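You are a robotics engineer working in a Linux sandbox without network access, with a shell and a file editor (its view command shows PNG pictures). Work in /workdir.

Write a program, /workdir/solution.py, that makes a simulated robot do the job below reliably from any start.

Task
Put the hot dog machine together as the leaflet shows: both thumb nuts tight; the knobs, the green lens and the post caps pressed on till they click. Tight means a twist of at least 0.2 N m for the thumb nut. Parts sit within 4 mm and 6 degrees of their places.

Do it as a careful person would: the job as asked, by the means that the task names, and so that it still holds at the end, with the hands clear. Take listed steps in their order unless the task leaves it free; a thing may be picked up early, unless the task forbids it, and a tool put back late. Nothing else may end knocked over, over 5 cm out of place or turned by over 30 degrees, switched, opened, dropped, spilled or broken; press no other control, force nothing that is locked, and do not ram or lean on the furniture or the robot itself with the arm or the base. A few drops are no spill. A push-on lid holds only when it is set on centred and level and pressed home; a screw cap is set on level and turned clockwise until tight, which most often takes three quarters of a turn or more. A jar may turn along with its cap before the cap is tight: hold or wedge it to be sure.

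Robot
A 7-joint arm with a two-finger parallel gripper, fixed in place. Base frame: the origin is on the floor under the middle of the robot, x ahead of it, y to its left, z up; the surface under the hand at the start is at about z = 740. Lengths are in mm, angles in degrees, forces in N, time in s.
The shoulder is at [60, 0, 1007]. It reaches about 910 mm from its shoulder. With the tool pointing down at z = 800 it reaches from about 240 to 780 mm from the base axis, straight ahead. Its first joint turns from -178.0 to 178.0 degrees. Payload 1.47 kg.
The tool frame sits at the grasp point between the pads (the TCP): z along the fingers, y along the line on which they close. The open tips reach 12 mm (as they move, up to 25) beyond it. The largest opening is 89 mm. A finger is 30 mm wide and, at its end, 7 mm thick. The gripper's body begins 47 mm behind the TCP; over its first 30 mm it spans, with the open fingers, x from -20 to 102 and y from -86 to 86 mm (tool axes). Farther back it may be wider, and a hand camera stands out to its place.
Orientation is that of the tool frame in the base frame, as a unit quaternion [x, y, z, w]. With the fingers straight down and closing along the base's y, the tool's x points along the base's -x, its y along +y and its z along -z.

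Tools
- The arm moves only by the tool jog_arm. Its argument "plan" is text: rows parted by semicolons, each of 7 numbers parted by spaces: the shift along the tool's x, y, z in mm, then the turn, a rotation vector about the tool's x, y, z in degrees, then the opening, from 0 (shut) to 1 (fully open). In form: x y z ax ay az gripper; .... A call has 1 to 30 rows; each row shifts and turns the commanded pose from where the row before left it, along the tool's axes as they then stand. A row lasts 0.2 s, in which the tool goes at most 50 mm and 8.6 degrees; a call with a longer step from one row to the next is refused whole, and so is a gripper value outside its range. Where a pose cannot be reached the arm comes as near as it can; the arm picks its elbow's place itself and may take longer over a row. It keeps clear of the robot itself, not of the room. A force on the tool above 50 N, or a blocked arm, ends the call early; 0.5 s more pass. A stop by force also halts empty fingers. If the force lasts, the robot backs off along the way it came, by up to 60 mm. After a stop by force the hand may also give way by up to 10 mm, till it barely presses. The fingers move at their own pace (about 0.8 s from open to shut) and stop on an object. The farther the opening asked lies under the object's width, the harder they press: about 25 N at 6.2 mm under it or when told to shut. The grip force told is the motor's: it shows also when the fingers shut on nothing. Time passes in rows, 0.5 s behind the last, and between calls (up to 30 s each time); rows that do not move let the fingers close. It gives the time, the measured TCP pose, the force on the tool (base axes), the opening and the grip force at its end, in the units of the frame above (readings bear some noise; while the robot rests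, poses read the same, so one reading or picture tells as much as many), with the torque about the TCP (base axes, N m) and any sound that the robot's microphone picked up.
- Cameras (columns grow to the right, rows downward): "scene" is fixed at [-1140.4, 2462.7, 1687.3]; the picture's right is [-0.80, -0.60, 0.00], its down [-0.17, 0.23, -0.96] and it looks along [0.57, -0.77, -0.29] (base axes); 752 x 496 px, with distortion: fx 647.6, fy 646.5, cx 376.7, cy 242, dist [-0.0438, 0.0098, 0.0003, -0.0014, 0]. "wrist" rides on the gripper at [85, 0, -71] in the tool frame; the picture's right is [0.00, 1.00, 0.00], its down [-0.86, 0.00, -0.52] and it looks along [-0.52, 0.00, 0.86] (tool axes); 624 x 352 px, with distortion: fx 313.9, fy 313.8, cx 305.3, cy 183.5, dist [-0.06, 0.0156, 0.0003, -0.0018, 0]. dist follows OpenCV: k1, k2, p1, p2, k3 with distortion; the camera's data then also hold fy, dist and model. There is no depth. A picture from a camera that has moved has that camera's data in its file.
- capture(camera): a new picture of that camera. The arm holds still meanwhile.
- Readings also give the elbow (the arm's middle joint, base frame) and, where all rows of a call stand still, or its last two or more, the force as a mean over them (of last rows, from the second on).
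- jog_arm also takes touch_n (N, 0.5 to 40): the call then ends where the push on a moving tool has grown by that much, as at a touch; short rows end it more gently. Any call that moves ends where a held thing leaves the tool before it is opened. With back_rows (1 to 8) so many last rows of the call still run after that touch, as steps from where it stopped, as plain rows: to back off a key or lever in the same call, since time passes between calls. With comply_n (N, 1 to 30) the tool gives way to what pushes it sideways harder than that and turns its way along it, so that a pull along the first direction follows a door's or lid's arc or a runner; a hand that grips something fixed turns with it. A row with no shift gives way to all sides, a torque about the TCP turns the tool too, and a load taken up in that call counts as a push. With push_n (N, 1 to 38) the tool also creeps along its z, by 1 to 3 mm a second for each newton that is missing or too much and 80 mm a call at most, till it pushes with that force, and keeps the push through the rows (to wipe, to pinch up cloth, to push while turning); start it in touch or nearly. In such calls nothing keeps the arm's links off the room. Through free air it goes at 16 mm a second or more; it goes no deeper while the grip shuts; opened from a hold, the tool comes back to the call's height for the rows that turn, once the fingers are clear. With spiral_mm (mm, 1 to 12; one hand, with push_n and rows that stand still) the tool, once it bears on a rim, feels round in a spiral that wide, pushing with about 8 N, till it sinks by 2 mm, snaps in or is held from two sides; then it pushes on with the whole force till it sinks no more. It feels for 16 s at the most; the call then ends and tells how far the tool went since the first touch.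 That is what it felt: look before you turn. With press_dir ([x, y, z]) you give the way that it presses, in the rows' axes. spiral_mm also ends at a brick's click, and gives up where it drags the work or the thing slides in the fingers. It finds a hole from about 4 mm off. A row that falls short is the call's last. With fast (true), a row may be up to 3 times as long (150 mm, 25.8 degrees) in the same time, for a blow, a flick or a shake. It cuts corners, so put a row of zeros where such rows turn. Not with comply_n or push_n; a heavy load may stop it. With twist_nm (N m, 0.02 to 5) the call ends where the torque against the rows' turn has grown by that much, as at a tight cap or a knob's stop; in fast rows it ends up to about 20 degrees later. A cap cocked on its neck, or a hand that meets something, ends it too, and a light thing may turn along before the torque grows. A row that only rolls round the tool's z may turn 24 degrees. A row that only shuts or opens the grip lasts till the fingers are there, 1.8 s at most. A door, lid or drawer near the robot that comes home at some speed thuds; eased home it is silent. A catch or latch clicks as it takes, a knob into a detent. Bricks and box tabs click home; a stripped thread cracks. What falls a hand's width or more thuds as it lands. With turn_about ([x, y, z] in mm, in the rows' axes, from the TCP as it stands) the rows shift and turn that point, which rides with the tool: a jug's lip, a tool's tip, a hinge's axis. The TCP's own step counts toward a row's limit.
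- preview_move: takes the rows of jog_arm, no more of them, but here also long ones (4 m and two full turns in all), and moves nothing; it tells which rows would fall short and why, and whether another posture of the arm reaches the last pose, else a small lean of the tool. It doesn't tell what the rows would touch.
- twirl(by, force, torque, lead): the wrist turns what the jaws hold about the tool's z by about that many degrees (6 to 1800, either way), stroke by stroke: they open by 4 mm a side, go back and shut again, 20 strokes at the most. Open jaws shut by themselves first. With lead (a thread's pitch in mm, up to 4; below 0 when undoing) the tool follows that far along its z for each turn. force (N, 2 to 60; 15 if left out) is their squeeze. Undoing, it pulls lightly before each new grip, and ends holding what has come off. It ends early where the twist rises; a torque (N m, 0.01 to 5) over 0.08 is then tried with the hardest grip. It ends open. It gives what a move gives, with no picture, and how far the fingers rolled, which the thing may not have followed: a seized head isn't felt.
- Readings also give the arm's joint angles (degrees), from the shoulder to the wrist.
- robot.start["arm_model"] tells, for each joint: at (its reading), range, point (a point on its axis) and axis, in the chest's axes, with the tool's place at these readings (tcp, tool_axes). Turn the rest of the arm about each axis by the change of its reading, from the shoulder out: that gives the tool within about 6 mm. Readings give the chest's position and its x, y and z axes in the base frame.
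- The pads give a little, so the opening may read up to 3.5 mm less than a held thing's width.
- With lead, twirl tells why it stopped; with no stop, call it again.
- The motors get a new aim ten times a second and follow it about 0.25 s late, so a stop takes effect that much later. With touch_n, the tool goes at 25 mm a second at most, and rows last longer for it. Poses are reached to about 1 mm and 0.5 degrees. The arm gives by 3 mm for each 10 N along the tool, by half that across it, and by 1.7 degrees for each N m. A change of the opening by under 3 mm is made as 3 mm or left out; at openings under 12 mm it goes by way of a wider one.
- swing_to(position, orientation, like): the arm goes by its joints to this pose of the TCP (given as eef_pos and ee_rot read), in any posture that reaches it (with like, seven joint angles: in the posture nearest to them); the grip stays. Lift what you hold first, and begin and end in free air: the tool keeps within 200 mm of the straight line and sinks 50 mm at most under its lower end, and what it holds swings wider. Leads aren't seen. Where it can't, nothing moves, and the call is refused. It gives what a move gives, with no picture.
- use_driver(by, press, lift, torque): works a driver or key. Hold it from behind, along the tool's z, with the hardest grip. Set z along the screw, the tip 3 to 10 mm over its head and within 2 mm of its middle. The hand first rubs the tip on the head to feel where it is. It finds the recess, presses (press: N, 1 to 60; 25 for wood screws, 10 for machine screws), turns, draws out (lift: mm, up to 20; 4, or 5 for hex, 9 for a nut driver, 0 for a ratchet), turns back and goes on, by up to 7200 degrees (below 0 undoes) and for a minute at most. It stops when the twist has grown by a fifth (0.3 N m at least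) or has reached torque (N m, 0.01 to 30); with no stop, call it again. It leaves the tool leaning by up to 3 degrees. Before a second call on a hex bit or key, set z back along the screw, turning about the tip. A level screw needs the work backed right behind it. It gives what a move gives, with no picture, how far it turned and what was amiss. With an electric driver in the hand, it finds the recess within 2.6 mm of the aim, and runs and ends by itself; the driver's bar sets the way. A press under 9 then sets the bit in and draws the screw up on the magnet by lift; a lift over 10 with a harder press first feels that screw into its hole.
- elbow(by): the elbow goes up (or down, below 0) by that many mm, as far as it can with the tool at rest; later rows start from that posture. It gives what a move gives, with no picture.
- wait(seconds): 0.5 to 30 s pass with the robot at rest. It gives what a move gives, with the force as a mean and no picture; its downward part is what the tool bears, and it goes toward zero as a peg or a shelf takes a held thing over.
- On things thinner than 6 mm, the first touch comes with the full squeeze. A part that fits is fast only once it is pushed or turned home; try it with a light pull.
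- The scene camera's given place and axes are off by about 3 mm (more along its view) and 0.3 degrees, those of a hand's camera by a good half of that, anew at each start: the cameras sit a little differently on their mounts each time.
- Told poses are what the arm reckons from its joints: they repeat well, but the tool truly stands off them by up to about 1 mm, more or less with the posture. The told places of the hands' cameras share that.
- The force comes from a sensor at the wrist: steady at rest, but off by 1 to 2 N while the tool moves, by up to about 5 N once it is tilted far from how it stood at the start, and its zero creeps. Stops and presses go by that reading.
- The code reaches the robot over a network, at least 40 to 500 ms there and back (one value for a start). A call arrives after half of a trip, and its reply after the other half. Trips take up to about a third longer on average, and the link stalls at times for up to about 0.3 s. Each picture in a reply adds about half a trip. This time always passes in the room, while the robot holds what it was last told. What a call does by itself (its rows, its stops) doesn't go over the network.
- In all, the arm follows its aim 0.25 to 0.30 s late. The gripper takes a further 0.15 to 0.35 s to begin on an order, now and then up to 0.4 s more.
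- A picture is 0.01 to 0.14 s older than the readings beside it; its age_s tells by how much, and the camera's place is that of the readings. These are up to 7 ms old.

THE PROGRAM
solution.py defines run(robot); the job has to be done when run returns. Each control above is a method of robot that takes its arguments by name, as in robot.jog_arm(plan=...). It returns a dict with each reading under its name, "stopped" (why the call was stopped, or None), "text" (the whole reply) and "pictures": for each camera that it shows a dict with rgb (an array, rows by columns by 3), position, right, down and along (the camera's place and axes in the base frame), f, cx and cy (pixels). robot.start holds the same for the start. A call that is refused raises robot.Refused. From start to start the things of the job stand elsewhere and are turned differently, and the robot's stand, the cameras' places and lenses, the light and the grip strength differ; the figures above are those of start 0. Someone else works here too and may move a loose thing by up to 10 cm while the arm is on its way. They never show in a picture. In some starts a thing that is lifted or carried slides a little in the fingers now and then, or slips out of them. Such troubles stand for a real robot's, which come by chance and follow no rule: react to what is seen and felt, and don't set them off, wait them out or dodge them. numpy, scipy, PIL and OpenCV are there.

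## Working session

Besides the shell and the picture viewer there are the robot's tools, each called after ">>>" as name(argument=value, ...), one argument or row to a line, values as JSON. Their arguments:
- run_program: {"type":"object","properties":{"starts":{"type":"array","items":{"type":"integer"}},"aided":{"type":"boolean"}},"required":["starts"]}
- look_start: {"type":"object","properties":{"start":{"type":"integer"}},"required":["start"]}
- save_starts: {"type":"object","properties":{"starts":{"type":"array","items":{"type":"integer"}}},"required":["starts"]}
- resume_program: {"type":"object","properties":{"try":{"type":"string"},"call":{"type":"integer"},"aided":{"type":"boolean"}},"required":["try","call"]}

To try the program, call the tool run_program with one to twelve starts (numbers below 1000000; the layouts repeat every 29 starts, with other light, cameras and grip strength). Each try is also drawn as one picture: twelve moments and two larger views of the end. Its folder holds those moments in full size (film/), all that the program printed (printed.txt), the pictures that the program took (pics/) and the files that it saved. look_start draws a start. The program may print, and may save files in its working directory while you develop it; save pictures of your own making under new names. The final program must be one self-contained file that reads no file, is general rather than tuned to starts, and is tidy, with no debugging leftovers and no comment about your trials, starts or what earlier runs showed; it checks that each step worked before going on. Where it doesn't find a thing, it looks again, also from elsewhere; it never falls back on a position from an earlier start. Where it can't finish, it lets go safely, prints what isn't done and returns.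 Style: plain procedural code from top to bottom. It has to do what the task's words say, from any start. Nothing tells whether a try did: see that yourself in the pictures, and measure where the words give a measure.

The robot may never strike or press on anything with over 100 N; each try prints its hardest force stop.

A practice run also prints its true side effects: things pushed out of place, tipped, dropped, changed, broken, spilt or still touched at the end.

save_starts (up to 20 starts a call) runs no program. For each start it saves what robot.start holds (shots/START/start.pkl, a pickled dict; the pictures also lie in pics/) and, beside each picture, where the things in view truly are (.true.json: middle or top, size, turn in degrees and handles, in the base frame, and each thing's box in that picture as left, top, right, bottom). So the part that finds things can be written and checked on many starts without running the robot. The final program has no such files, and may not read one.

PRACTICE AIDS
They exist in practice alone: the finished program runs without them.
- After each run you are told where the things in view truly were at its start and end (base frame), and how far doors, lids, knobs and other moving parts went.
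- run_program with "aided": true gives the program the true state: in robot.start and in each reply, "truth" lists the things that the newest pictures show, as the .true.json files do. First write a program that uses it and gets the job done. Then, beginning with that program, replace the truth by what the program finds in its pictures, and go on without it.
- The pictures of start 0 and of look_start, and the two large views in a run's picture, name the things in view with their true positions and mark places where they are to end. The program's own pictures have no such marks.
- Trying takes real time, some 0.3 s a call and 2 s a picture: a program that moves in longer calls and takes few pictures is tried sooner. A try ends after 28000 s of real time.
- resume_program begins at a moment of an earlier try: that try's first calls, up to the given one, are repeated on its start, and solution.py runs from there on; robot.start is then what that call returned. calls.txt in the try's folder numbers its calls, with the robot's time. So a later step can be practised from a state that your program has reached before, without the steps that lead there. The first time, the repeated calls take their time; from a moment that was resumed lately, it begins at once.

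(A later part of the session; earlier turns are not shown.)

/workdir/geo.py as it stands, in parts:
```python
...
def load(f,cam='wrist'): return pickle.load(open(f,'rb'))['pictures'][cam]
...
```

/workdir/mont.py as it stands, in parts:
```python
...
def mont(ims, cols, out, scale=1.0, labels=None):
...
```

```bash
cd /workdir && ls && cat base.py && cat geo.py && cat mont.py
```

```text
base.py
body.py
geo.py
mont.py
off.py
pics
runs
shots
solution.py
start0
t1.py
t2.py
t3.py
t4.py
tmp
import numpy as np, cv2, pickle, time
from scipy.spatial.transform import Rotation as Rot

S = {}

def pose(r=None):
    r = r or S['last']
    return np.array(r['eef_pos'], float), Rot.from_quat(r['ee_rot']).as_matrix()

def down(phi, lean=0.0):
    """tool x (camera side) points along phi; lean>0 swings the fingers toward the camera side"""
    R = Rot.from_euler('z', phi, degrees=True).as_matrix() @ np.diag([1., -1., -1.])
    return R @ Rot.from_euler('y', lean, degrees=True).as_matrix()

def fk(q, model=None):
    m = model or S['model']
    R = np.eye(3); t = np.array([0., 0., 1007.]); axes = []; pts = []
    for i in range(7):
        a = np.array(m['axis'][i]); a = a / np.linalg.norm(a); c = np.array(m['point'][i])
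        axes.append(R @ a); pts.append(R @ c + t)
        Ri = Rot.from_rotvec(a * np.radians(q[i] - m['at'][i])).as_matrix()
        t = t + R @ (c - Ri @ c); R = R @ Ri
    return R @ np.array(m['tcp']) + t, R @ np.array(m['tool_axes']).T, np.array(axes), np.array(pts)

def ik(p, R, j7=None):
    p = np.array(p, float)
    w = p - R[:, 2] * 200
    j1 = np.degrees(np.arctan2(w[1], w[0] - 60))
    phi = np.degrees(np.arctan2(R[1, 0], R[0, 0]))
    q = np.array([j1, 0, 0, 90, 0, 90, (j1 - phi + 180) % 360 - 180 if j7 is None else j7], float)
    for it in range(60):
        pp, RR, A, P = fk(q)
        e = np.r_[p - pp, 300 * Rot.from_matrix(R @ RR.T).as_rotvec()]
        J = np.vstack([np.cross(A, pp - P).T, 300 * A.T])
        J[:, 2] = 0
        dq = np.degrees(np.linalg.solve(J.T @ J + 100 * np.eye(7), J.T @ e))
        q += dq * min(1, 20 / max(np.abs(dq).max(), 1e-9))
        if np.abs(dq).max() < 0.01: break
    return q, np.linalg.norm(e)

def swing(p, R):
    q, e = ik(p, R)
    S['last'] = S['robot'].swing_to(position=[float(v) for v in p], orientation=[float(v) for v in Rot.from_matrix(R).as_quat()], like=[float(v) for v in q])
    print('swing', np.round(q), round(e, 1), S['last']['joint angles'], S['last']['stopped'])
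    return S['last']

def rows_to(p0, R0, p1, R1, grip, step=45., turn=8.):
    rv = Rot.from_matrix(R0.T @ R1).as_rotvec(degrees=True)
    n = int(max(1, np.ceil(np.linalg.norm(p1 - p0) / step), np.ceil(np.linalg.norm(rv) / turn)))
    rows = []
    R = R0
    for i in range(n):
        d = R.T @ (p1 - p0) / n
        rows.append(list(d) + list(rv / n) + [grip])
        R = R @ Rot.from_rotvec(rv / n, degrees=True).as_matrix()
    return rows

def jog(rows, **kw):
    for i in range(0, len(rows), 30):
        plan = '; '.join(' '.join('%.3f' % v for v in r) for r in rows[i:i + 30])
        S['last'] = S['robot'].jog_arm(plan=plan, **kw)
        if S['last']['stopped']:
            break
    return S['last']

def goto(p, R, grip=None, step=45., **kw):
    if grip is not None:
        S['grip'] = grip
    p0, R0 = pose()
    r = jog(rows_to(p0, R0, np.array(p, float), R, S['grip'], step), **kw)
    p1, R1 = pose()
    print('goto', np.round(p1 - p, 1), np.round(Rot.from_matrix(R1 @ R.T).as_rotvec(degrees=True), 2), r['joint angles'], r['stopped'], r['contact_force'])
    return r

CAM = np.array([85., 0, -71.])
CAMDIR = np.array([-0.5168, 0, 0.8561])
def look_at(pt, R, dist):
    return goto(np.array(pt) - R @ (CAM + CAMDIR * dist), R)

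def snap(name):
    r = S['robot'].capture(camera='wrist')
    r = dict(r); r['state'] = {k: v for k, v in S['last'].items() if k != 'pictures'}
    pickle.dump(r, open(name + '.pkl', 'wb'))
    return r

def begin(robot):
    S['robot'] = robot; S['last'] = robot.start; S['grip'] = 1.0
    S['model'] = robot.start.get('arm_model') or pickle.load(open('/workdir/shots/0/start.pkl', 'rb'))['arm_model']
import numpy as np, cv2, pickle
def camof(pic):
    Rc=np.array([pic['right'],pic['down'],pic['along']],float)
    K=np.array([[pic['f'],0,pic['cx']],[0,pic['fy'],pic['cy']],[0,0,1]])
    return np.array(pic['position'],float),Rc,K,np.array(pic['dist'],float)
def proj(pic,P):
    c,Rc,K,d=camof(pic); P=np.asarray(P,float)
    X=(P-c)@Rc.T; x=X[...,0]/X[...,2]; y=X[...,1]/X[...,2]; r2=x*x+y*y
    k=1+d[0]*r2+d[1]*r2*r2
    xd=x*k+2*d[2]*x*y+d[3]*(r2+2*x*x); yd=y*k+d[2]*(r2+2*y*y)+2*d[3]*x*y
    return np.stack([K[0,0]*xd+K[0,2],K[1,1]*yd+K[1,2]],-1)
def ray(pic,uv):
    c,Rc,K,d=camof(pic)
    n=cv2.undistortPoints(np.array(uv,float).reshape(-1,1,2),K,d).reshape(-1,2)
    v=np.c_[n,np.ones(len(n))]@Rc
    return c,v/np.linalg.norm(v,axis=1,keepdims=True)
def onz(pic,uv,z):
    c,v=ray(pic,uv); return c+v*((z-c[2])/v[:,2])[:,None]
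def tri(obs):
    A=np.zeros((3,3));b=np.zeros(3)
    for pic,uv in obs:
        c,v=ray(pic,[uv]);M=np.eye(3)-np.outer(v[0],v[0]);A+=M;b+=M@c
    return np.linalg.solve(A,b)
def load(f,cam='wrist'): return pickle.load(open(f,'rb'))['pictures'][cam]
def frame(x,y,yaw,z=0):
    a=np.radians(yaw);T=np.eye(4);T[:2,:2]=[[np.cos(a),-np.sin(a)],[np.sin(a),np.cos(a)]];T[:3,3]=x,y,z;return T
def ortho(pic,T,xr,yr,z,res=0.5,grid=0):
    xs=np.arange(xr[0],xr[1],res);ys=np.arange(yr[1],yr[0],-res)
    X,Y=np.meshgrid(xs,ys);P=np.stack([X,Y,np.full_like(X,z)],-1)@T[:3,:3].T+T[:3,3]
    uv=proj(pic,P).astype(np.float32)
    c,Rc,K,d=camof(pic); Q=(P-c)@Rc.T
    bad=(Q[...,2]<10)|(np.hypot(Q[...,0],Q[...,1])>1.6*Q[...,2]); uv[bad]=-10
    im=cv2.remap(pic['rgb'],uv[...,0],uv[...,1],cv2.INTER_CUBIC)
    if grid:
        for g in np.arange(np.ceil(xr[0]/grid)*grid,xr[1],grid):
            i=int(round((g-xr[0])/res)); im[::6,i]=(0,255,255); cv2.putText(im,'%d'%g,(i+1,im.shape[0]-3),0,0.35,(255,255,0),1)
        for g in np.arange(np.ceil(yr[0]/grid)*grid,yr[1],grid):
            i=int(round((yr[1]-g)/res))
            if i<im.shape[0]: im[i,::6]=(0,255,255); cv2.putText(im,'%d'%g,(1,i-2),0,0.35,(255,255,0),1)
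    return im
import sys, pickle, numpy as np, cv2
from PIL import Image
def mont(ims, cols, out, scale=1.0, labels=None):
    ims=[cv2.resize(i,None,fx=scale,fy=scale,interpolation=cv2.INTER_AREA if scale<1 else cv2.INTER_CUBIC) if scale!=1 else i.copy() for i in ims]
    h=max(i.shape[0] for i in ims); w=max(i.shape[1] for i in ims)
    rows=(len(ims)+cols-1)//cols
    M=np.zeros((rows*h,cols*w,3),np.uint8)
    for k,i in enumerate(ims):
        i=np.ascontiguousarray(i)
        if labels: cv2.putText(i,str(labels[k]),(4,16),0,0.55,(255,255,0),2)
        M[k//cols*h:k//cols*h+i.shape[0],k%cols*w:k%cols*w+i.shape[1]]=i
    Image.fromarray(M).save(out)
```

```bash
cd /workdir && cat off.py && cat t2.py && cat t3.py && cat solution.py | tail -80
```

```text
"""offline geometry measurement: parametric edge fit with camera bundle adjustment"""
import numpy as np, cv2, pickle
from scipy.spatial.transform import Rotation as Rot
from scipy.ndimage import map_coordinates
from geo import *
from mont import mont
def corrected(pic,cal):
    Rc=np.array([pic['right'],pic['down'],pic['along']],float)
    U,_,V=np.linalg.svd(Rc);Rc=U@V
    p=dict(pic); p['position']=np.array(pic['position'])+cal[:3]@Rc
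    R2=Rot.from_rotvec(np.radians(cal[3:6])).as_matrix()@Rc
    p['right'],p['down'],p['along']=R2
    if len(cal)>6: p['f']=pic['f']+cal[6];p['fy']=pic['fy']+cal[6];p['cx']=pic['cx']+cal[7];p['cy']=pic['cy']+cal[8]
    return p
FM=np.zeros((352,624),np.uint8)
cv2.fillPoly(FM,[np.array([(145,228),(180,228),(200,290),(185,352),(40,352),(120,275)]),np.array([(425,228),(462,228),(490,275),(575,352),(425,352),(408,290)])],1)
def B(x0,x1,y0,y1,z0,z1): return ('b',np.array([min(x0,x1),min(y0,y1),min(z0,z1)],float),np.array([max(x0,x1),max(y0,y1),max(z0,z1)],float))
def C(x,y,r,z0,z1): return ('z',np.array([x-r,y-r,z0],float),np.array([x+r,y+r,z1],float))
def CX(x0,x1,r,y=0,z=0): return ('x',np.array([min(x0,x1),y-r,z-r],float),np.array([max(x0,x1),y+r,z+r],float))
def H(x,y,r,z): return ('o',np.array([x-r,y-r,z-1e-3],float),np.array([x+r,y+r,z],float))
def inside(pr,P):
    m=np.zeros(len(P),bool)
    for k,lo,hi in pr:
        if k=='o': continue
        u=(P-lo)/(hi-lo)*2-1; ok=(np.abs(u)<1).all(1)
        if k=='z': ok&=u[:,0]**2+u[:,1]**2<1
        if k=='x': ok&=u[:,2]**2+u[:,1]**2<1
        m|=ok
    return m
def hidden(pr,P,c):
    d=c-P; d/=np.linalg.norm(d,axis=1,keepdims=True); m=np.zeros(len(P),bool)
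    for t in np.r_[0.6,1.2,np.arange(2,130,1.5)]: m|=inside([(k,lo+.1,hi-.1) for k,lo,hi in pr if k!='o'],P+d*t)
    return m
def samples(pr,c,step=3.):
    I=[];U=[];Tn=[];E=[];eid=0
    for i,(k,lo,hi) in enumerate(pr):
        sz=hi-lo
        if k=='b':
            for a in range(3):
                b,d=(a+1)%3,(a+2)%3
                n=int(sz[a]/step)
                if n<2: continue
                for sb in (0,1):
                    for sd in (0,1):
                        u=np.zeros((n,3));u[:,a]=(np.arange(n)+.5)/n;u[:,b]=sb;u[:,d]=sd
                        P=lo+u*sz;nb=np.eye(3)[b]*(2*sb-1);nd=np.eye(3)[d]*(2*sd-1)
                        ok=~(inside(pr,P+.3*(nb-nd))|inside(pr,P+.3*(nd-nb))|inside(pr,P+.3*(nb+nd)))
                        ok&=((c-P)@nb>0)|((c-P)@nd>0)
                        I+=[i]*ok.sum();U+=list(u[ok]);Tn+=[np.eye(3)[a]]*ok.sum();E+=[eid]*ok.sum();eid+=1
        else:
            a=0 if k=='x' else 2; b,d=(a+1)%3,(a+2)%3; r=sz[b]/2; cc=(lo+hi)/2
            n=max(12,int(6.28*r/2)); th=np.arange(n)*2*np.pi/n
            for s in ((1,) if k=='o' else (0,1)):
                u=np.zeros((n,3));u[:,a]=s;u[:,b]=.5+.5*np.cos(th);u[:,d]=.5+.5*np.sin(th)
                nr=np.zeros((n,3));nr[:,b]=np.cos(th);nr[:,d]=np.sin(th);na=np.eye(3)[a]*(2*s-1);P=lo+u*sz
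                ok=(((c-P)*nr).sum(1)>0)|((c-P)@na>0)
                if k!='o': ok&=~inside(pr,P+.3*(na-nr))
                I+=[i]*ok.sum();U+=list(u[ok]);Tn+=list(np.cross(np.eye(3)[a],nr)[ok]);E+=list(eid+np.arange(ok.sum()));eid+=n
            if k=='o': continue
            D=np.hypot(c[b]-cc[b],c[d]-cc[d]); n=int(sz[a]/step)
            if D>r*1.1 and n>=2:
                for s in (-1,1):
                    t=np.arctan2(c[d]-cc[d],c[b]-cc[b])+s*np.arccos(r/D)
                    u=np.zeros((n,3));u[:,a]=(np.arange(n)+.5)/n;u[:,b]=.5+.5*np.cos(t);u[:,d]=.5+.5*np.sin(t)
                    I+=[i]*n;U+=list(u);Tn+=[np.eye(3)[a]]*n;E+=[eid]*n;eid+=1
    I,U,Tn,E=map(np.array,(I,U,Tn,E)); P=pts(pr,I,U); ok=~hidden(pr,P,c)
    return I[ok],U[ok],Tn[ok],E[ok]
def pts(pr,I,U):
    lo=np.array([p[1] for p in pr])[I];hi=np.array([p[2] for p in pr])[I];return lo+U*(hi-lo)
def toT(v):
    T=frame(v['x'],v['y'],v['yaw'],v.get('z',740)); T[:3,:3]=T[:3,:3]@Rot.from_euler('xy',[v.get('rx',0),v.get('ry',0)],degrees=True).as_matrix(); return T
def W(T,P): return P@T[:3,:3].T+T[:3,3]
def match(pic,P,Tn,E,w):
    uv=proj(pic,P);t=proj(pic,P+Tn*.5)-uv;t/=np.linalg.norm(t,axis=1,keepdims=True)+1e-9;n=np.c_[-t[:,1],t[:,0]]
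    h,wd=pic['rgb'].shape[:2]
    ok=(uv[:,0]>3)&(uv[:,0]<wd-4)&(uv[:,1]>3)&(uv[:,1]<h-4)&((P-pic['position'])@pic['along']>20)
    X=(P-pic['position']); ok&=X@pic['along']/np.linalg.norm(X,axis=1)>0.55
    if h==352: ok[ok]&=FM[uv[ok,1].astype(int),uv[ok,0].astype(int)]==0
    s=np.arange(-w-1,w+1.01,.25); G=uv[:,None]+s[None,:,None]*n[:,None]
    im=cv2.GaussianBlur(pic['rgb'].astype(np.float32),(0,0),.6)
    pr=cv2.remap(im,G[...,0].astype(np.float32),G[...,1].astype(np.float32),cv2.INTER_CUBIC)
    g=(pr[:,4:]-pr[:,:-4]); s=s[2:-2]
    idx=np.arange(len(P)); A=(E[:,None]==E[None])&(np.abs(idx[:,None]-idx[None])<=2)&ok[None]
    g=np.linalg.norm((A.astype(np.float32)@g.reshape(len(P),-1)).reshape(g.shape),axis=2)/np.maximum(A.sum(1),1)[:,None]
    pk=np.zeros_like(g);pk[:,1:-1]=np.where((g[:,1:-1]>=g[:,:-2])&(g[:,1:-1]>g[:,2:]),g[:,1:-1],0)
    j=np.clip((np.sqrt(pk)*np.exp(-(s/w)**2)).argmax(1),1,len(s)-2)
    a,b,c=g[idx,j-1],g[idx,j],g[idx,j+1]
    off=s[j]+.25*np.clip(.5*(a-c)/(a-2*b+c-1e-9),-.5,.5)
    wt=np.clip(pk[idx,j]/25,0,1)*ok
    return uv+n*off[:,None],n,wt
def fit(pics,build,v,free,cal,freecal=False,ws=(5,4,3,2,2,1.5),out=None,scale=1.5,cols=2,prior=None,crop=None):
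    v=dict(v);cal=np.array(cal,float); v0=dict(v)
    for w in ws:
        pr=build(v);T=toT(v);obs=[]
        for p in pics:
            pc=corrected(p,cal);c=(pc['position']-T[:3,3])@T[:3,:3]
            I,U,Tn,E=samples(pr,c); q,n,wt=match(pc,W(T,pts(pr,I,U)),Tn@T[:3,:3].T,E,w); k=wt>0
            obs.append((p,I[k],U[k],q[k],n[k],wt[k]))
        def res(x):
            vv=dict(v);vv.update(zip(free,x));cc=x[len(free):] if freecal else cal
            pr=build(vv);T=toT(vv)
            return np.concatenate([((proj(corrected(p,cc),W(T,pts(pr,I,U)))-q)*n).sum(1) for p,I,U,q,n,wt in obs])
        x=np.r_[[v[k] for k in free],cal if freecal else []];wt=np.concatenate([o[5] for o in obs])
        for it in range(3):
            r=res(x);J=np.array([(res(x+1e-3*e)-r)/1e-3 for e in np.eye(len(x))]).T
            ww=wt/(1+(r/(w/4))**2); x=x-np.linalg.solve(J.T@(J*ww[:,None])+1e-1*np.eye(len(x)),J.T@(ww*r))
        v.update(zip(free,x)); cal=x[len(free):] if freecal else cal
    r=res(x);print('rms',np.sqrt((ww*r*r).sum()/ww.sum()).round(3),'med',np.median(np.abs(r)).round(3),{k:round(float(v[k]),2) for k in free},'cal',cal.round(2))
    if out:
        ims=[];pr=build(v);T=toT(v)
        for p,I,U,q,n,wt in obs:
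            im=cv2.resize(p['rgb'],None,fx=scale,fy=scale,interpolation=cv2.INTER_CUBIC);uv=proj(corrected(p,cal),W(T,pts(pr,I,U)))
            for a,b,nn in zip(uv,q,n):
                cv2.circle(im,tuple(np.round(((a+.5)*scale-.5)*16).astype(int)),10,(0,255,0) if abs((a-b)@nn)<.6 else (255,0,255),-1,cv2.LINE_AA,4)
            if crop and len(uv):
                lo=np.maximum((uv.min(0)-15)*scale,0).astype(int);hi=((uv.max(0)+15)*scale).astype(int);im=im[lo[1]:hi[1],lo[0]:hi[0]]
            ims.append(im)
        mont(ims,cols,out)
    return v,cal
L18=lambda n: load(f'runs/006_start18/{n}.pkl')
from off import *
import glob
def build(v):
    g=v; pr=[]
    y0=g['yw']
    for s in (-1,1):
        pr+=[B(s*g['xo'],s*g['xs1'],y0-g['hl'],y0+g['hl'],6,g['zt']),B(s*g['xs0'],s*g['xi'],y0-g['hl'],y0+g['hl'],6,g['zt'])]
        for t in (-1,1): pr+=[B(s*g['xs1'],s*g['xs0'],y0+t*g['sl'],y0+t*g['hl'],6,g['zt'])]
        pr+=[C(s*g['xst'],g['yst'],g['rst'],g['zt'],g['zst']),C(s*g['xk'],g['yk'],g['rw'],g['zp'],g['zw']),C(s*g['xk'],g['yk'],g['rk'],g['zw'],g['zk'])]
        x,y,a,b=s*g['xp'],g['yp'],g['po'],g['pi']
        pr+=[B(x-a,x-b,y-a,y+a,g['zp'],g['zs']),B(x+a,x+b,y-a,y+a,g['zp'],g['zs']),B(x-b,x+b,y-a,y-b,g['zp'],g['zs']),B(x-b,x+b,y+a,y+b,g['zp'],g['zs'])]
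    for t in (-1,1): pr+=[B(-g['xi'],g['xi'],y0+t*g['ri'],y0+t*g['ro'],6,g['zr'])]
    pr+=[B(-g['xo'],g['xo'],g['yf'],y0-g['hl'],g['zb'],g['zp']),B(-g['xi'],g['xi'],y0-g['hl'],y0+g['ro'],6,g['zf']),C(0,g['yk'],g['rl'],g['zp'],g['zl'])]
    return pr
v=dict(x=336,y=-35,yaw=-87,yw=32.5,xo=165,xs1=142,xs0=128,xi=123,hl=95,sl=89,zt=84,xst=151,yst=32.5,rst=3.5,zst=121,xk=60,yk=-105,rw=8,zp=56,zw=58,rk=3,zk=68,xp=148,yp=-80,po=14,pi=10,zs=75,ri=83,ro=92,zr=80,yf=-126,zb=6,zf=50,rl=4,zl=63)
pics=[L18(f'mach{k}') for k in (11,12,13,7,8,10,0,1,3,5,9)]
v,cal=fit(pics,build,v,['x','y','yaw','zt'],np.zeros(6),True,ws=(6,5,4,3))
v,cal=fit(pics,build,v,[k for k in v if k not in ('yw','zf')],cal,True,ws=(4,3,3,2,2,1.5))
pickle.dump((v,cal),open('tmp/mach.pkl','wb'))
fit([pics[i] for i in (0,1,3,6,8,9)],build,v,['x'],cal,False,ws=(1.5,),out='tmp/a.png')
from off import *
from PIL import Image
_,cal=pickle.load(open('tmp/mach.pkl','rb'))
outs=[]
def go(name,pics,build,v,fixed=(),first=('x','y','yaw'),scale=2):
    pics=[L18(n) for n in pics]; print(name)
    v,_=fit(pics,build,v,list(first),cal,ws=(6,4,3))
    v,_=fit(pics,build,v,[k for k in v if k not in fixed],cal,ws=(4,3,2,2,1.5),out=f'tmp/f_{name}.png',crop=True,scale=scale,cols=len(pics))
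    return v
go('cover',['cov0','cov2','cov3'],lambda g:[B(g['x0'],g['x1'],-g['hl'],g['hl'],0,g['h']),B(g['x1'],g['x2'],-g['hl'],g['hl'],g['h']-g['t'],g['h']),H(0,0,g['r'],g['h'])],dict(x=306,y=-567,yaw=105,x0=-12,x1=9,x2=30,hl=95,h=23,t=3,r=4))
def strip(g):
    pr=[B(-g['w'],g['w'],-g['hl'],g['hl'],0,g['hn'])];e=[-g['hl']]
    for k in range(-2,3): e+=[k*g['p']-g['n'],k*g['p']+g['n']]
    e+=[g['hl']]
    return pr+[B(-g['w'],g['w'],e[2*i],e[2*i+1],g['hn'],g['h']) for i in range(6)]
go('strip',['strip0','strip1'],strip,dict(x=302,y=420,yaw=88,w=6,hl=88,hn=17,h=28,p=36,n=6))
go('roller',['mach7','roll0','roll1'],lambda g:[CX(-g['l'],g['l'],g['r']),CX(-g['L'],g['L'],g['rs']),CX(g['a'],g['b'],g['rr']),CX(-g['a'],-g['b'],g['rr'])],dict(x=385,y=181,z=764,yaw=0,l=110,r=12,L=141,rs=5,a=124,b=128,rr=8))
go('tray',['tray0','tray1','mach11'],lambda g:[B(-g['a'],g['a'],-g['b'],g['b'],0,g['h']),B(-g['c'],g['c'],-g['d'],g['d'],g['h'],g['H'])],dict(x=353,y=-320,yaw=-4,a=121,b=81,h=14,c=35,d=5,H=26))
cyl=lambda g:[C(0,0,g['r'],0,g['h1']),C(0,0,g['r2'],g['h1'],g['h'])]
go('knob',['small0','tray0','post0','post1','tray1'],cyl,dict(x=532,y=-345,yaw=0,r=17,h1=15,r2=11,h=20),fixed=('yaw',),first=('x','y'),scale=3)
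go('cap',['small0','pane0','nut1'],cyl,dict(x=607,y=-370,yaw=0,r=14,h1=14,r2=11,h=17),fixed=('yaw',),first=('x','y'),scale=3)
go('nut',['nut1','cov3'],lambda g:[C(0,0,g['r'],0,g['h']),H(0,0,g['r2'],g['h'])],dict(x=564,y=-499,yaw=0,r=13,r2=3.5,h=14),fixed=('yaw',),first=('x','y'),scale=3)
go('lens',['lens0','mach13'],cyl,dict(x=711,y=143,yaw=0,r=9,h1=10,r2=6,h=14),fixed=('yaw',),first=('x','y'),scale=3)
ims=[np.array(Image.open(f'tmp/f_{n}.png')) for n in ['cover','strip','roller','tray','knob','cap','nut','lens']]
Wd=1900;rows=[]
for i in ims:
    if i.shape[1]>Wd: i=cv2.resize(i,None,fx=Wd/i.shape[1],fy=Wd/i.shape[1],interpolation=cv2.INTER_AREA)
    rows.append(np.pad(i,((0,0),(0,Wd-i.shape[1]),(0,0))))
Image.fromarray(np.vstack(rows[:5])).save('tmp/a.png');Image.fromarray(np.vstack(rows[5:])[:,:1000]).save('tmp/b.png')
        dq = np.degrees(np.linalg.solve(J.T @ J + 100 * np.eye(7), J.T @ e))
        q += dq * min(1, 20 / max(np.abs(dq).max(), 1e-9))
        if np.abs(dq).max() < 0.01: break
    return q, np.linalg.norm(e)

def swing(p, R):
    q, e = ik(p, R)
    S['last'] = S['robot'].swing_to(position=[float(v) for v in p], orientation=[float(v) for v in Rot.from_matrix(R).as_quat()], like=[float(v) for v in q])

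    return S['last']

def rows_to(p0, R0, p1, R1, grip, step=45., turn=8.):
    rv = Rot.from_matrix(R0.T @ R1).as_rotvec(degrees=True)
    n = int(max(1, np.ceil(np.linalg.norm(p1 - p0) / step), np.ceil(np.linalg.norm(rv) / turn)))
    rows = []
    R = R0
    for i in range(n):
        d = R.T @ (p1 - p0) / n
        rows.append(list(d) + list(rv / n) + [grip])
        R = R @ Rot.from_rotvec(rv / n, degrees=True).as_matrix()
    return rows

def jog(rows, **kw):
    for i in range(0, len(rows), 30):
        plan = '; '.join(' '.join('%.3f' % v for v in r) for r in rows[i:i + 30])
        S['last'] = S['robot'].jog_arm(plan=plan, **kw)
        if S['last']['stopped']:
            break
    return S['last']

def goto(p, R, grip=None, step=45., **kw):
    if grip is not None:
        S['grip'] = grip
    p0, R0 = pose()
    r = jog(rows_to(p0, R0, np.array(p, float), R, S['grip'], step), **kw)
    p1, R1 = pose()

    return r

CAM = np.array([85., 0, -71.])
CAMDIR = np.array([-0.5168, 0, 0.8561])
def look_at(pt, R, dist):
    return goto(np.array(pt) - R @ (CAM + CAMDIR * dist), R)

def snap(name):
    r = S['robot'].capture(camera='wrist')
    r = dict(r); r['state'] = {k: v for k, v in S['last'].items() if k != 'pictures'}
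    pickle.dump(r, open(name + '.pkl', 'wb'))
    return r

def begin(robot):
    S['robot'] = robot; S['last'] = robot.start; S['grip'] = 1.0
    S['model'] = robot.start.get('arm_model') or pickle.load(open('/workdir/shots/0/start.pkl', 'rb'))['arm_model']
import json
LOG = []
def shot(tag):
    r = S['robot'].capture(camera='wrist')
    LOG.append(dict(tag=tag, truth=r.get('truth'), state={k: v for k, v in S['last'].items() if k not in ('pictures', 'truth')}, pic=r['pictures']['wrist']))

def cam_pose(c, phi, lean):
    R = down(phi, lean)
    try: swing(np.array(c) - R @ CAM, R)
    except S['robot'].Refused: print('refused', c, phi); goto(np.array(c) - R @ CAM, R)

def run(robot):
    begin(robot)
    m = [t for t in robot.start['truth'] if t['name'] == 'hot dog machine'][0]
    th = (m['yaw'] + 90 + 90) % 180 - 90
    def at(az, r, z): return [60 + r * np.cos(np.radians(az)), r * np.sin(np.radians(az)), z]
    p0, R0 = pose()
    goto([p0[0], p0[1], 1130], R0)
    for az in (32, 0, -32):
        cam_pose(at(th + az, 500, 1230), th + az, 14); shot('near')
    for az in (-54, -27, 0, 27, 54):
        cam_pose(at(th + az, 620, 1230), th + az, 28); shot('far')
    c = np.array(m['centre'][:2] + [1100.])
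    for d, lean, o in ((90, 14, 50), (0, 8, 100), (-90, 14, 50)):
        a = np.radians(th + d)
        cam_pose(c + o * np.array([np.cos(a), np.sin(a), 0]), th + d, lean); shot('cal')
    pickle.dump(dict(start={k: v for k, v in robot.start.items() if k != 'pictures'}, log=LOG), open('log.pkl', 'wb'))
```

View /workdir/start0/pics/000_scene.png

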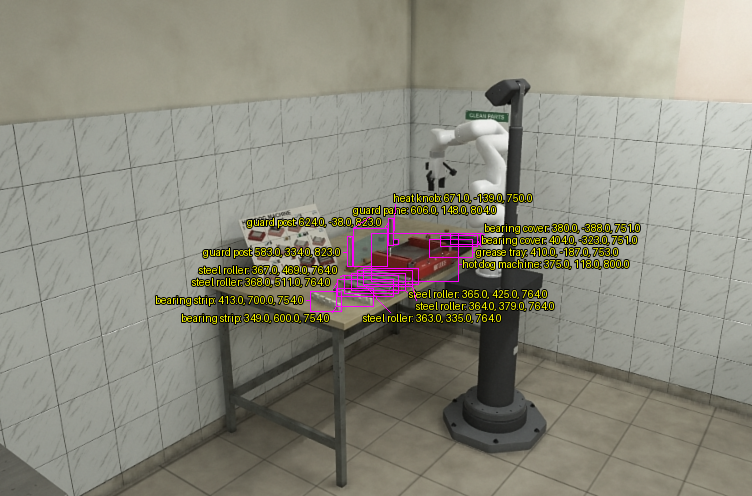

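```bash
cd /workdir && cat > t5.py <<'E'
import pickle,sys,glob,numpy as np
from mont import mont
f=glob.glob(f'runs/0*_start{sys.argv[1]}/log.pkl')[-1]
L=pickle.load(open(f,'rb'))['log']
mont([l['pic']['rgb'] for l in L],3,'tmp/a.png',1.0,[l['tag'] for l in L])
E
python t5.py 31; ls runs/ runs/010_start31 runs/006_start18
```

```text
runs/:
002_start1
004_start0
005_start0
006_start18
007_start18
008_start18
009_start29
009_start30
009_start34
009_start45
010_start31
010_start34
010_start38
010_start40
010_start43
010_start48
010_start49
010_start51
010_start52
010_start53
010_start54
010_start57

runs/006_start18:
calls.txt
cov0.pkl
cov2.pkl
cov3.pkl
film
film.png
leafA.pkl
leafB.pkl
lens0.pkl
mach0.pkl
mach1.pkl
mach10.pkl
mach11.pkl
mach12.pkl
mach13.pkl
mach3.pkl
mach5.pkl
mach7.pkl
mach8.pkl
mach9.pkl
nut1.pkl
pane0.pkl
pics
post0.pkl
post1.pkl
printed.txt
roll0.pkl
roll1.pkl
small0.pkl
solution.py
strip0.pkl
strip1.pkl
tray0.pkl
tray1.pkl

runs/010_start31:
calls.txt
film
film.png
log.pkl
pics
printed.txt
solution.py
```

View /workdir/tmp/a.png

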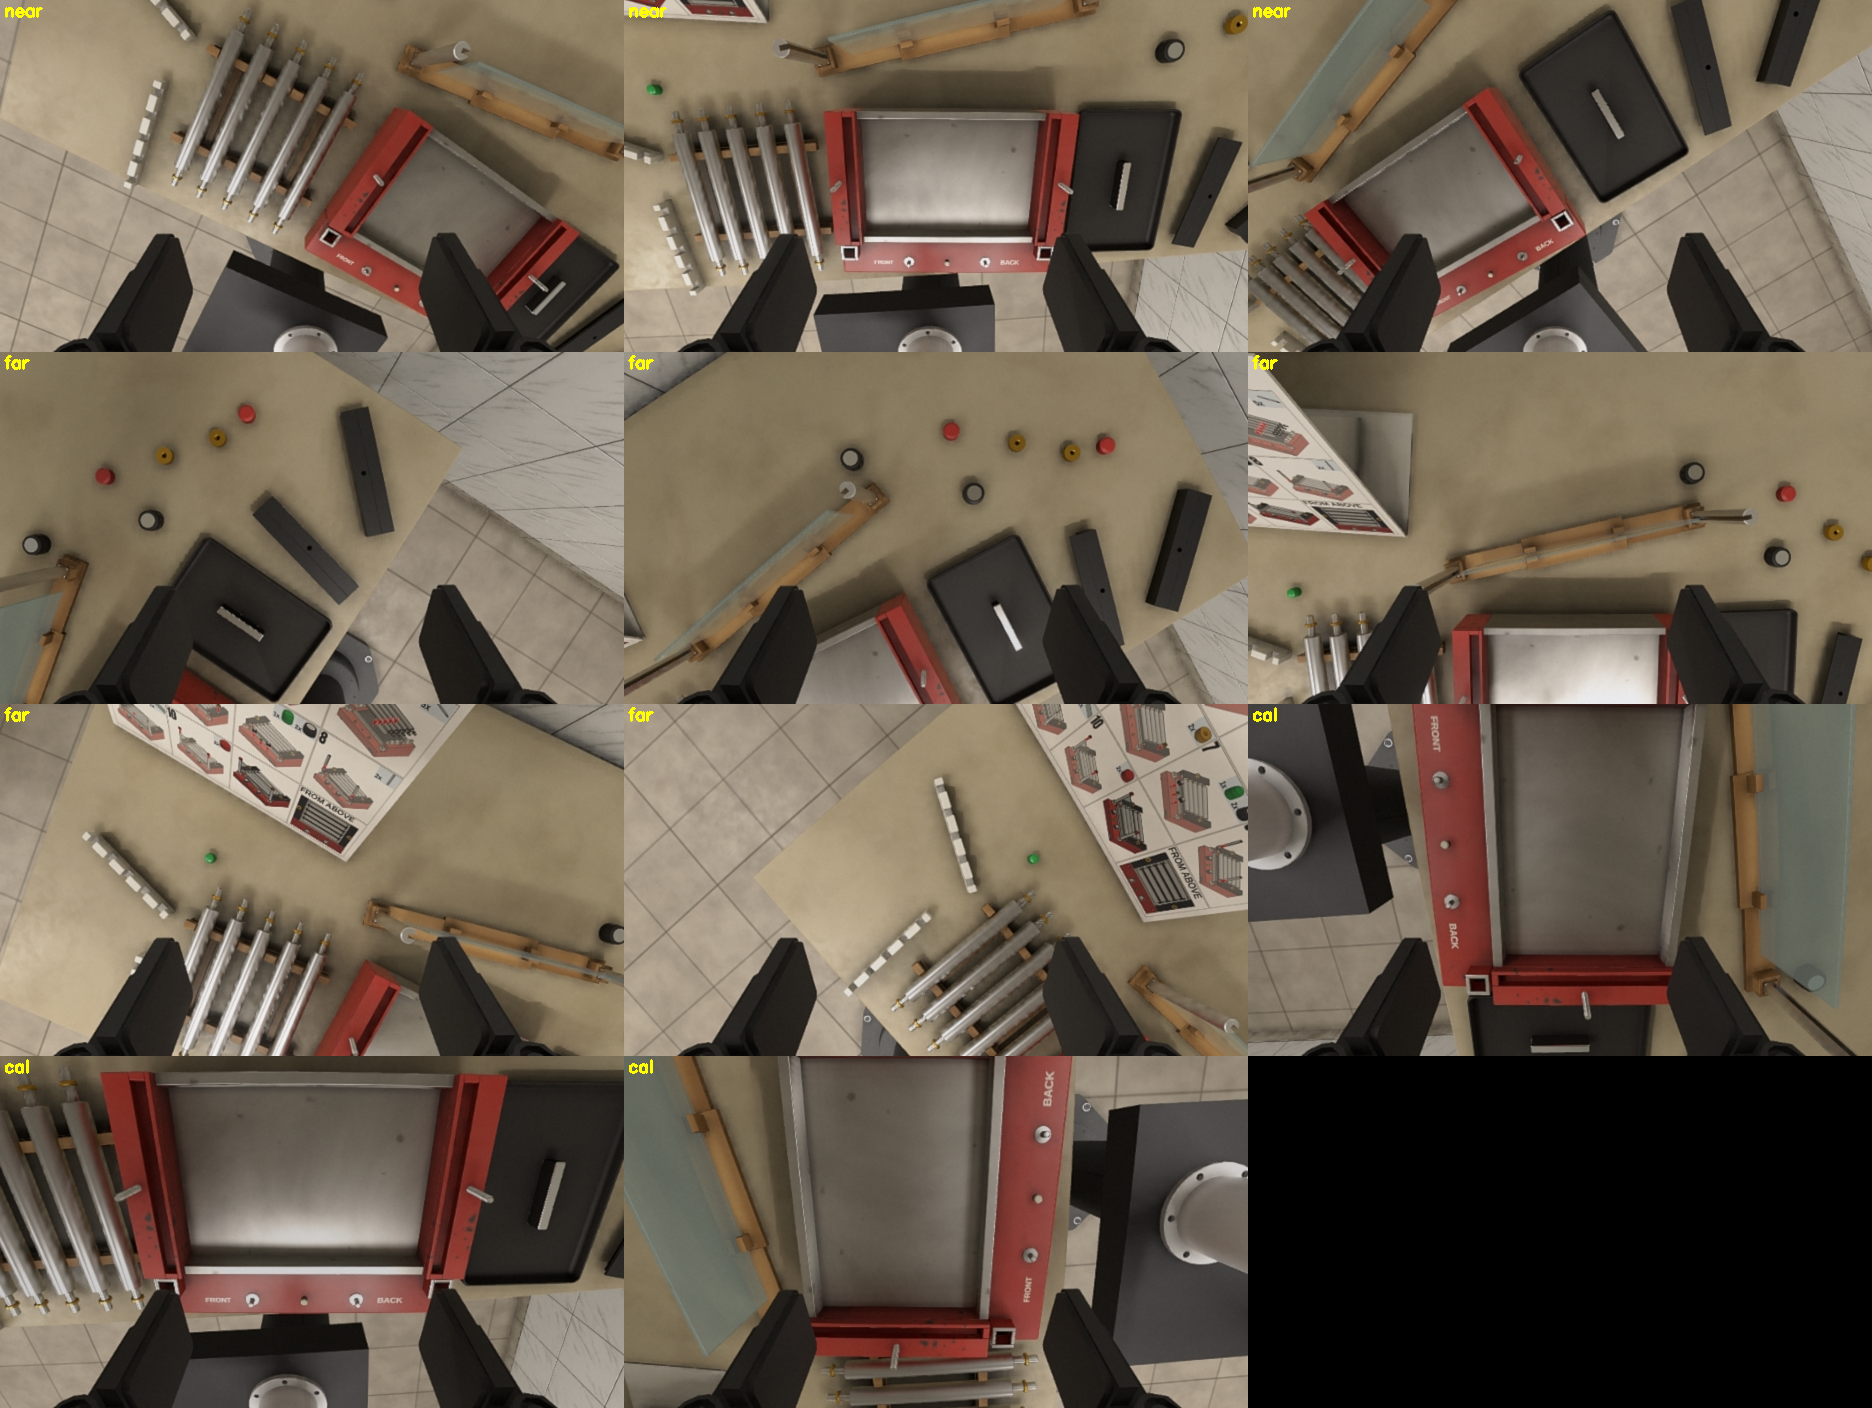

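```bash
cd /workdir && cat > t6.py <<'E'
import pickle,sys,glob,numpy as np
from mont import mont
ims=[];lab=[]
for f in sorted(glob.glob('runs/0*_start*/log.pkl')):
    L=pickle.load(open(f,'rb'))['log']
    n=[l for l in L if l['tag']=='near']
    ims.append(n[len(n)//2]['pic']['rgb']);lab.append(f.split('/')[1])
mont(ims,4,'tmp/a.png',0.78,lab)
E
python t6.py
```

```text
(no output)
```

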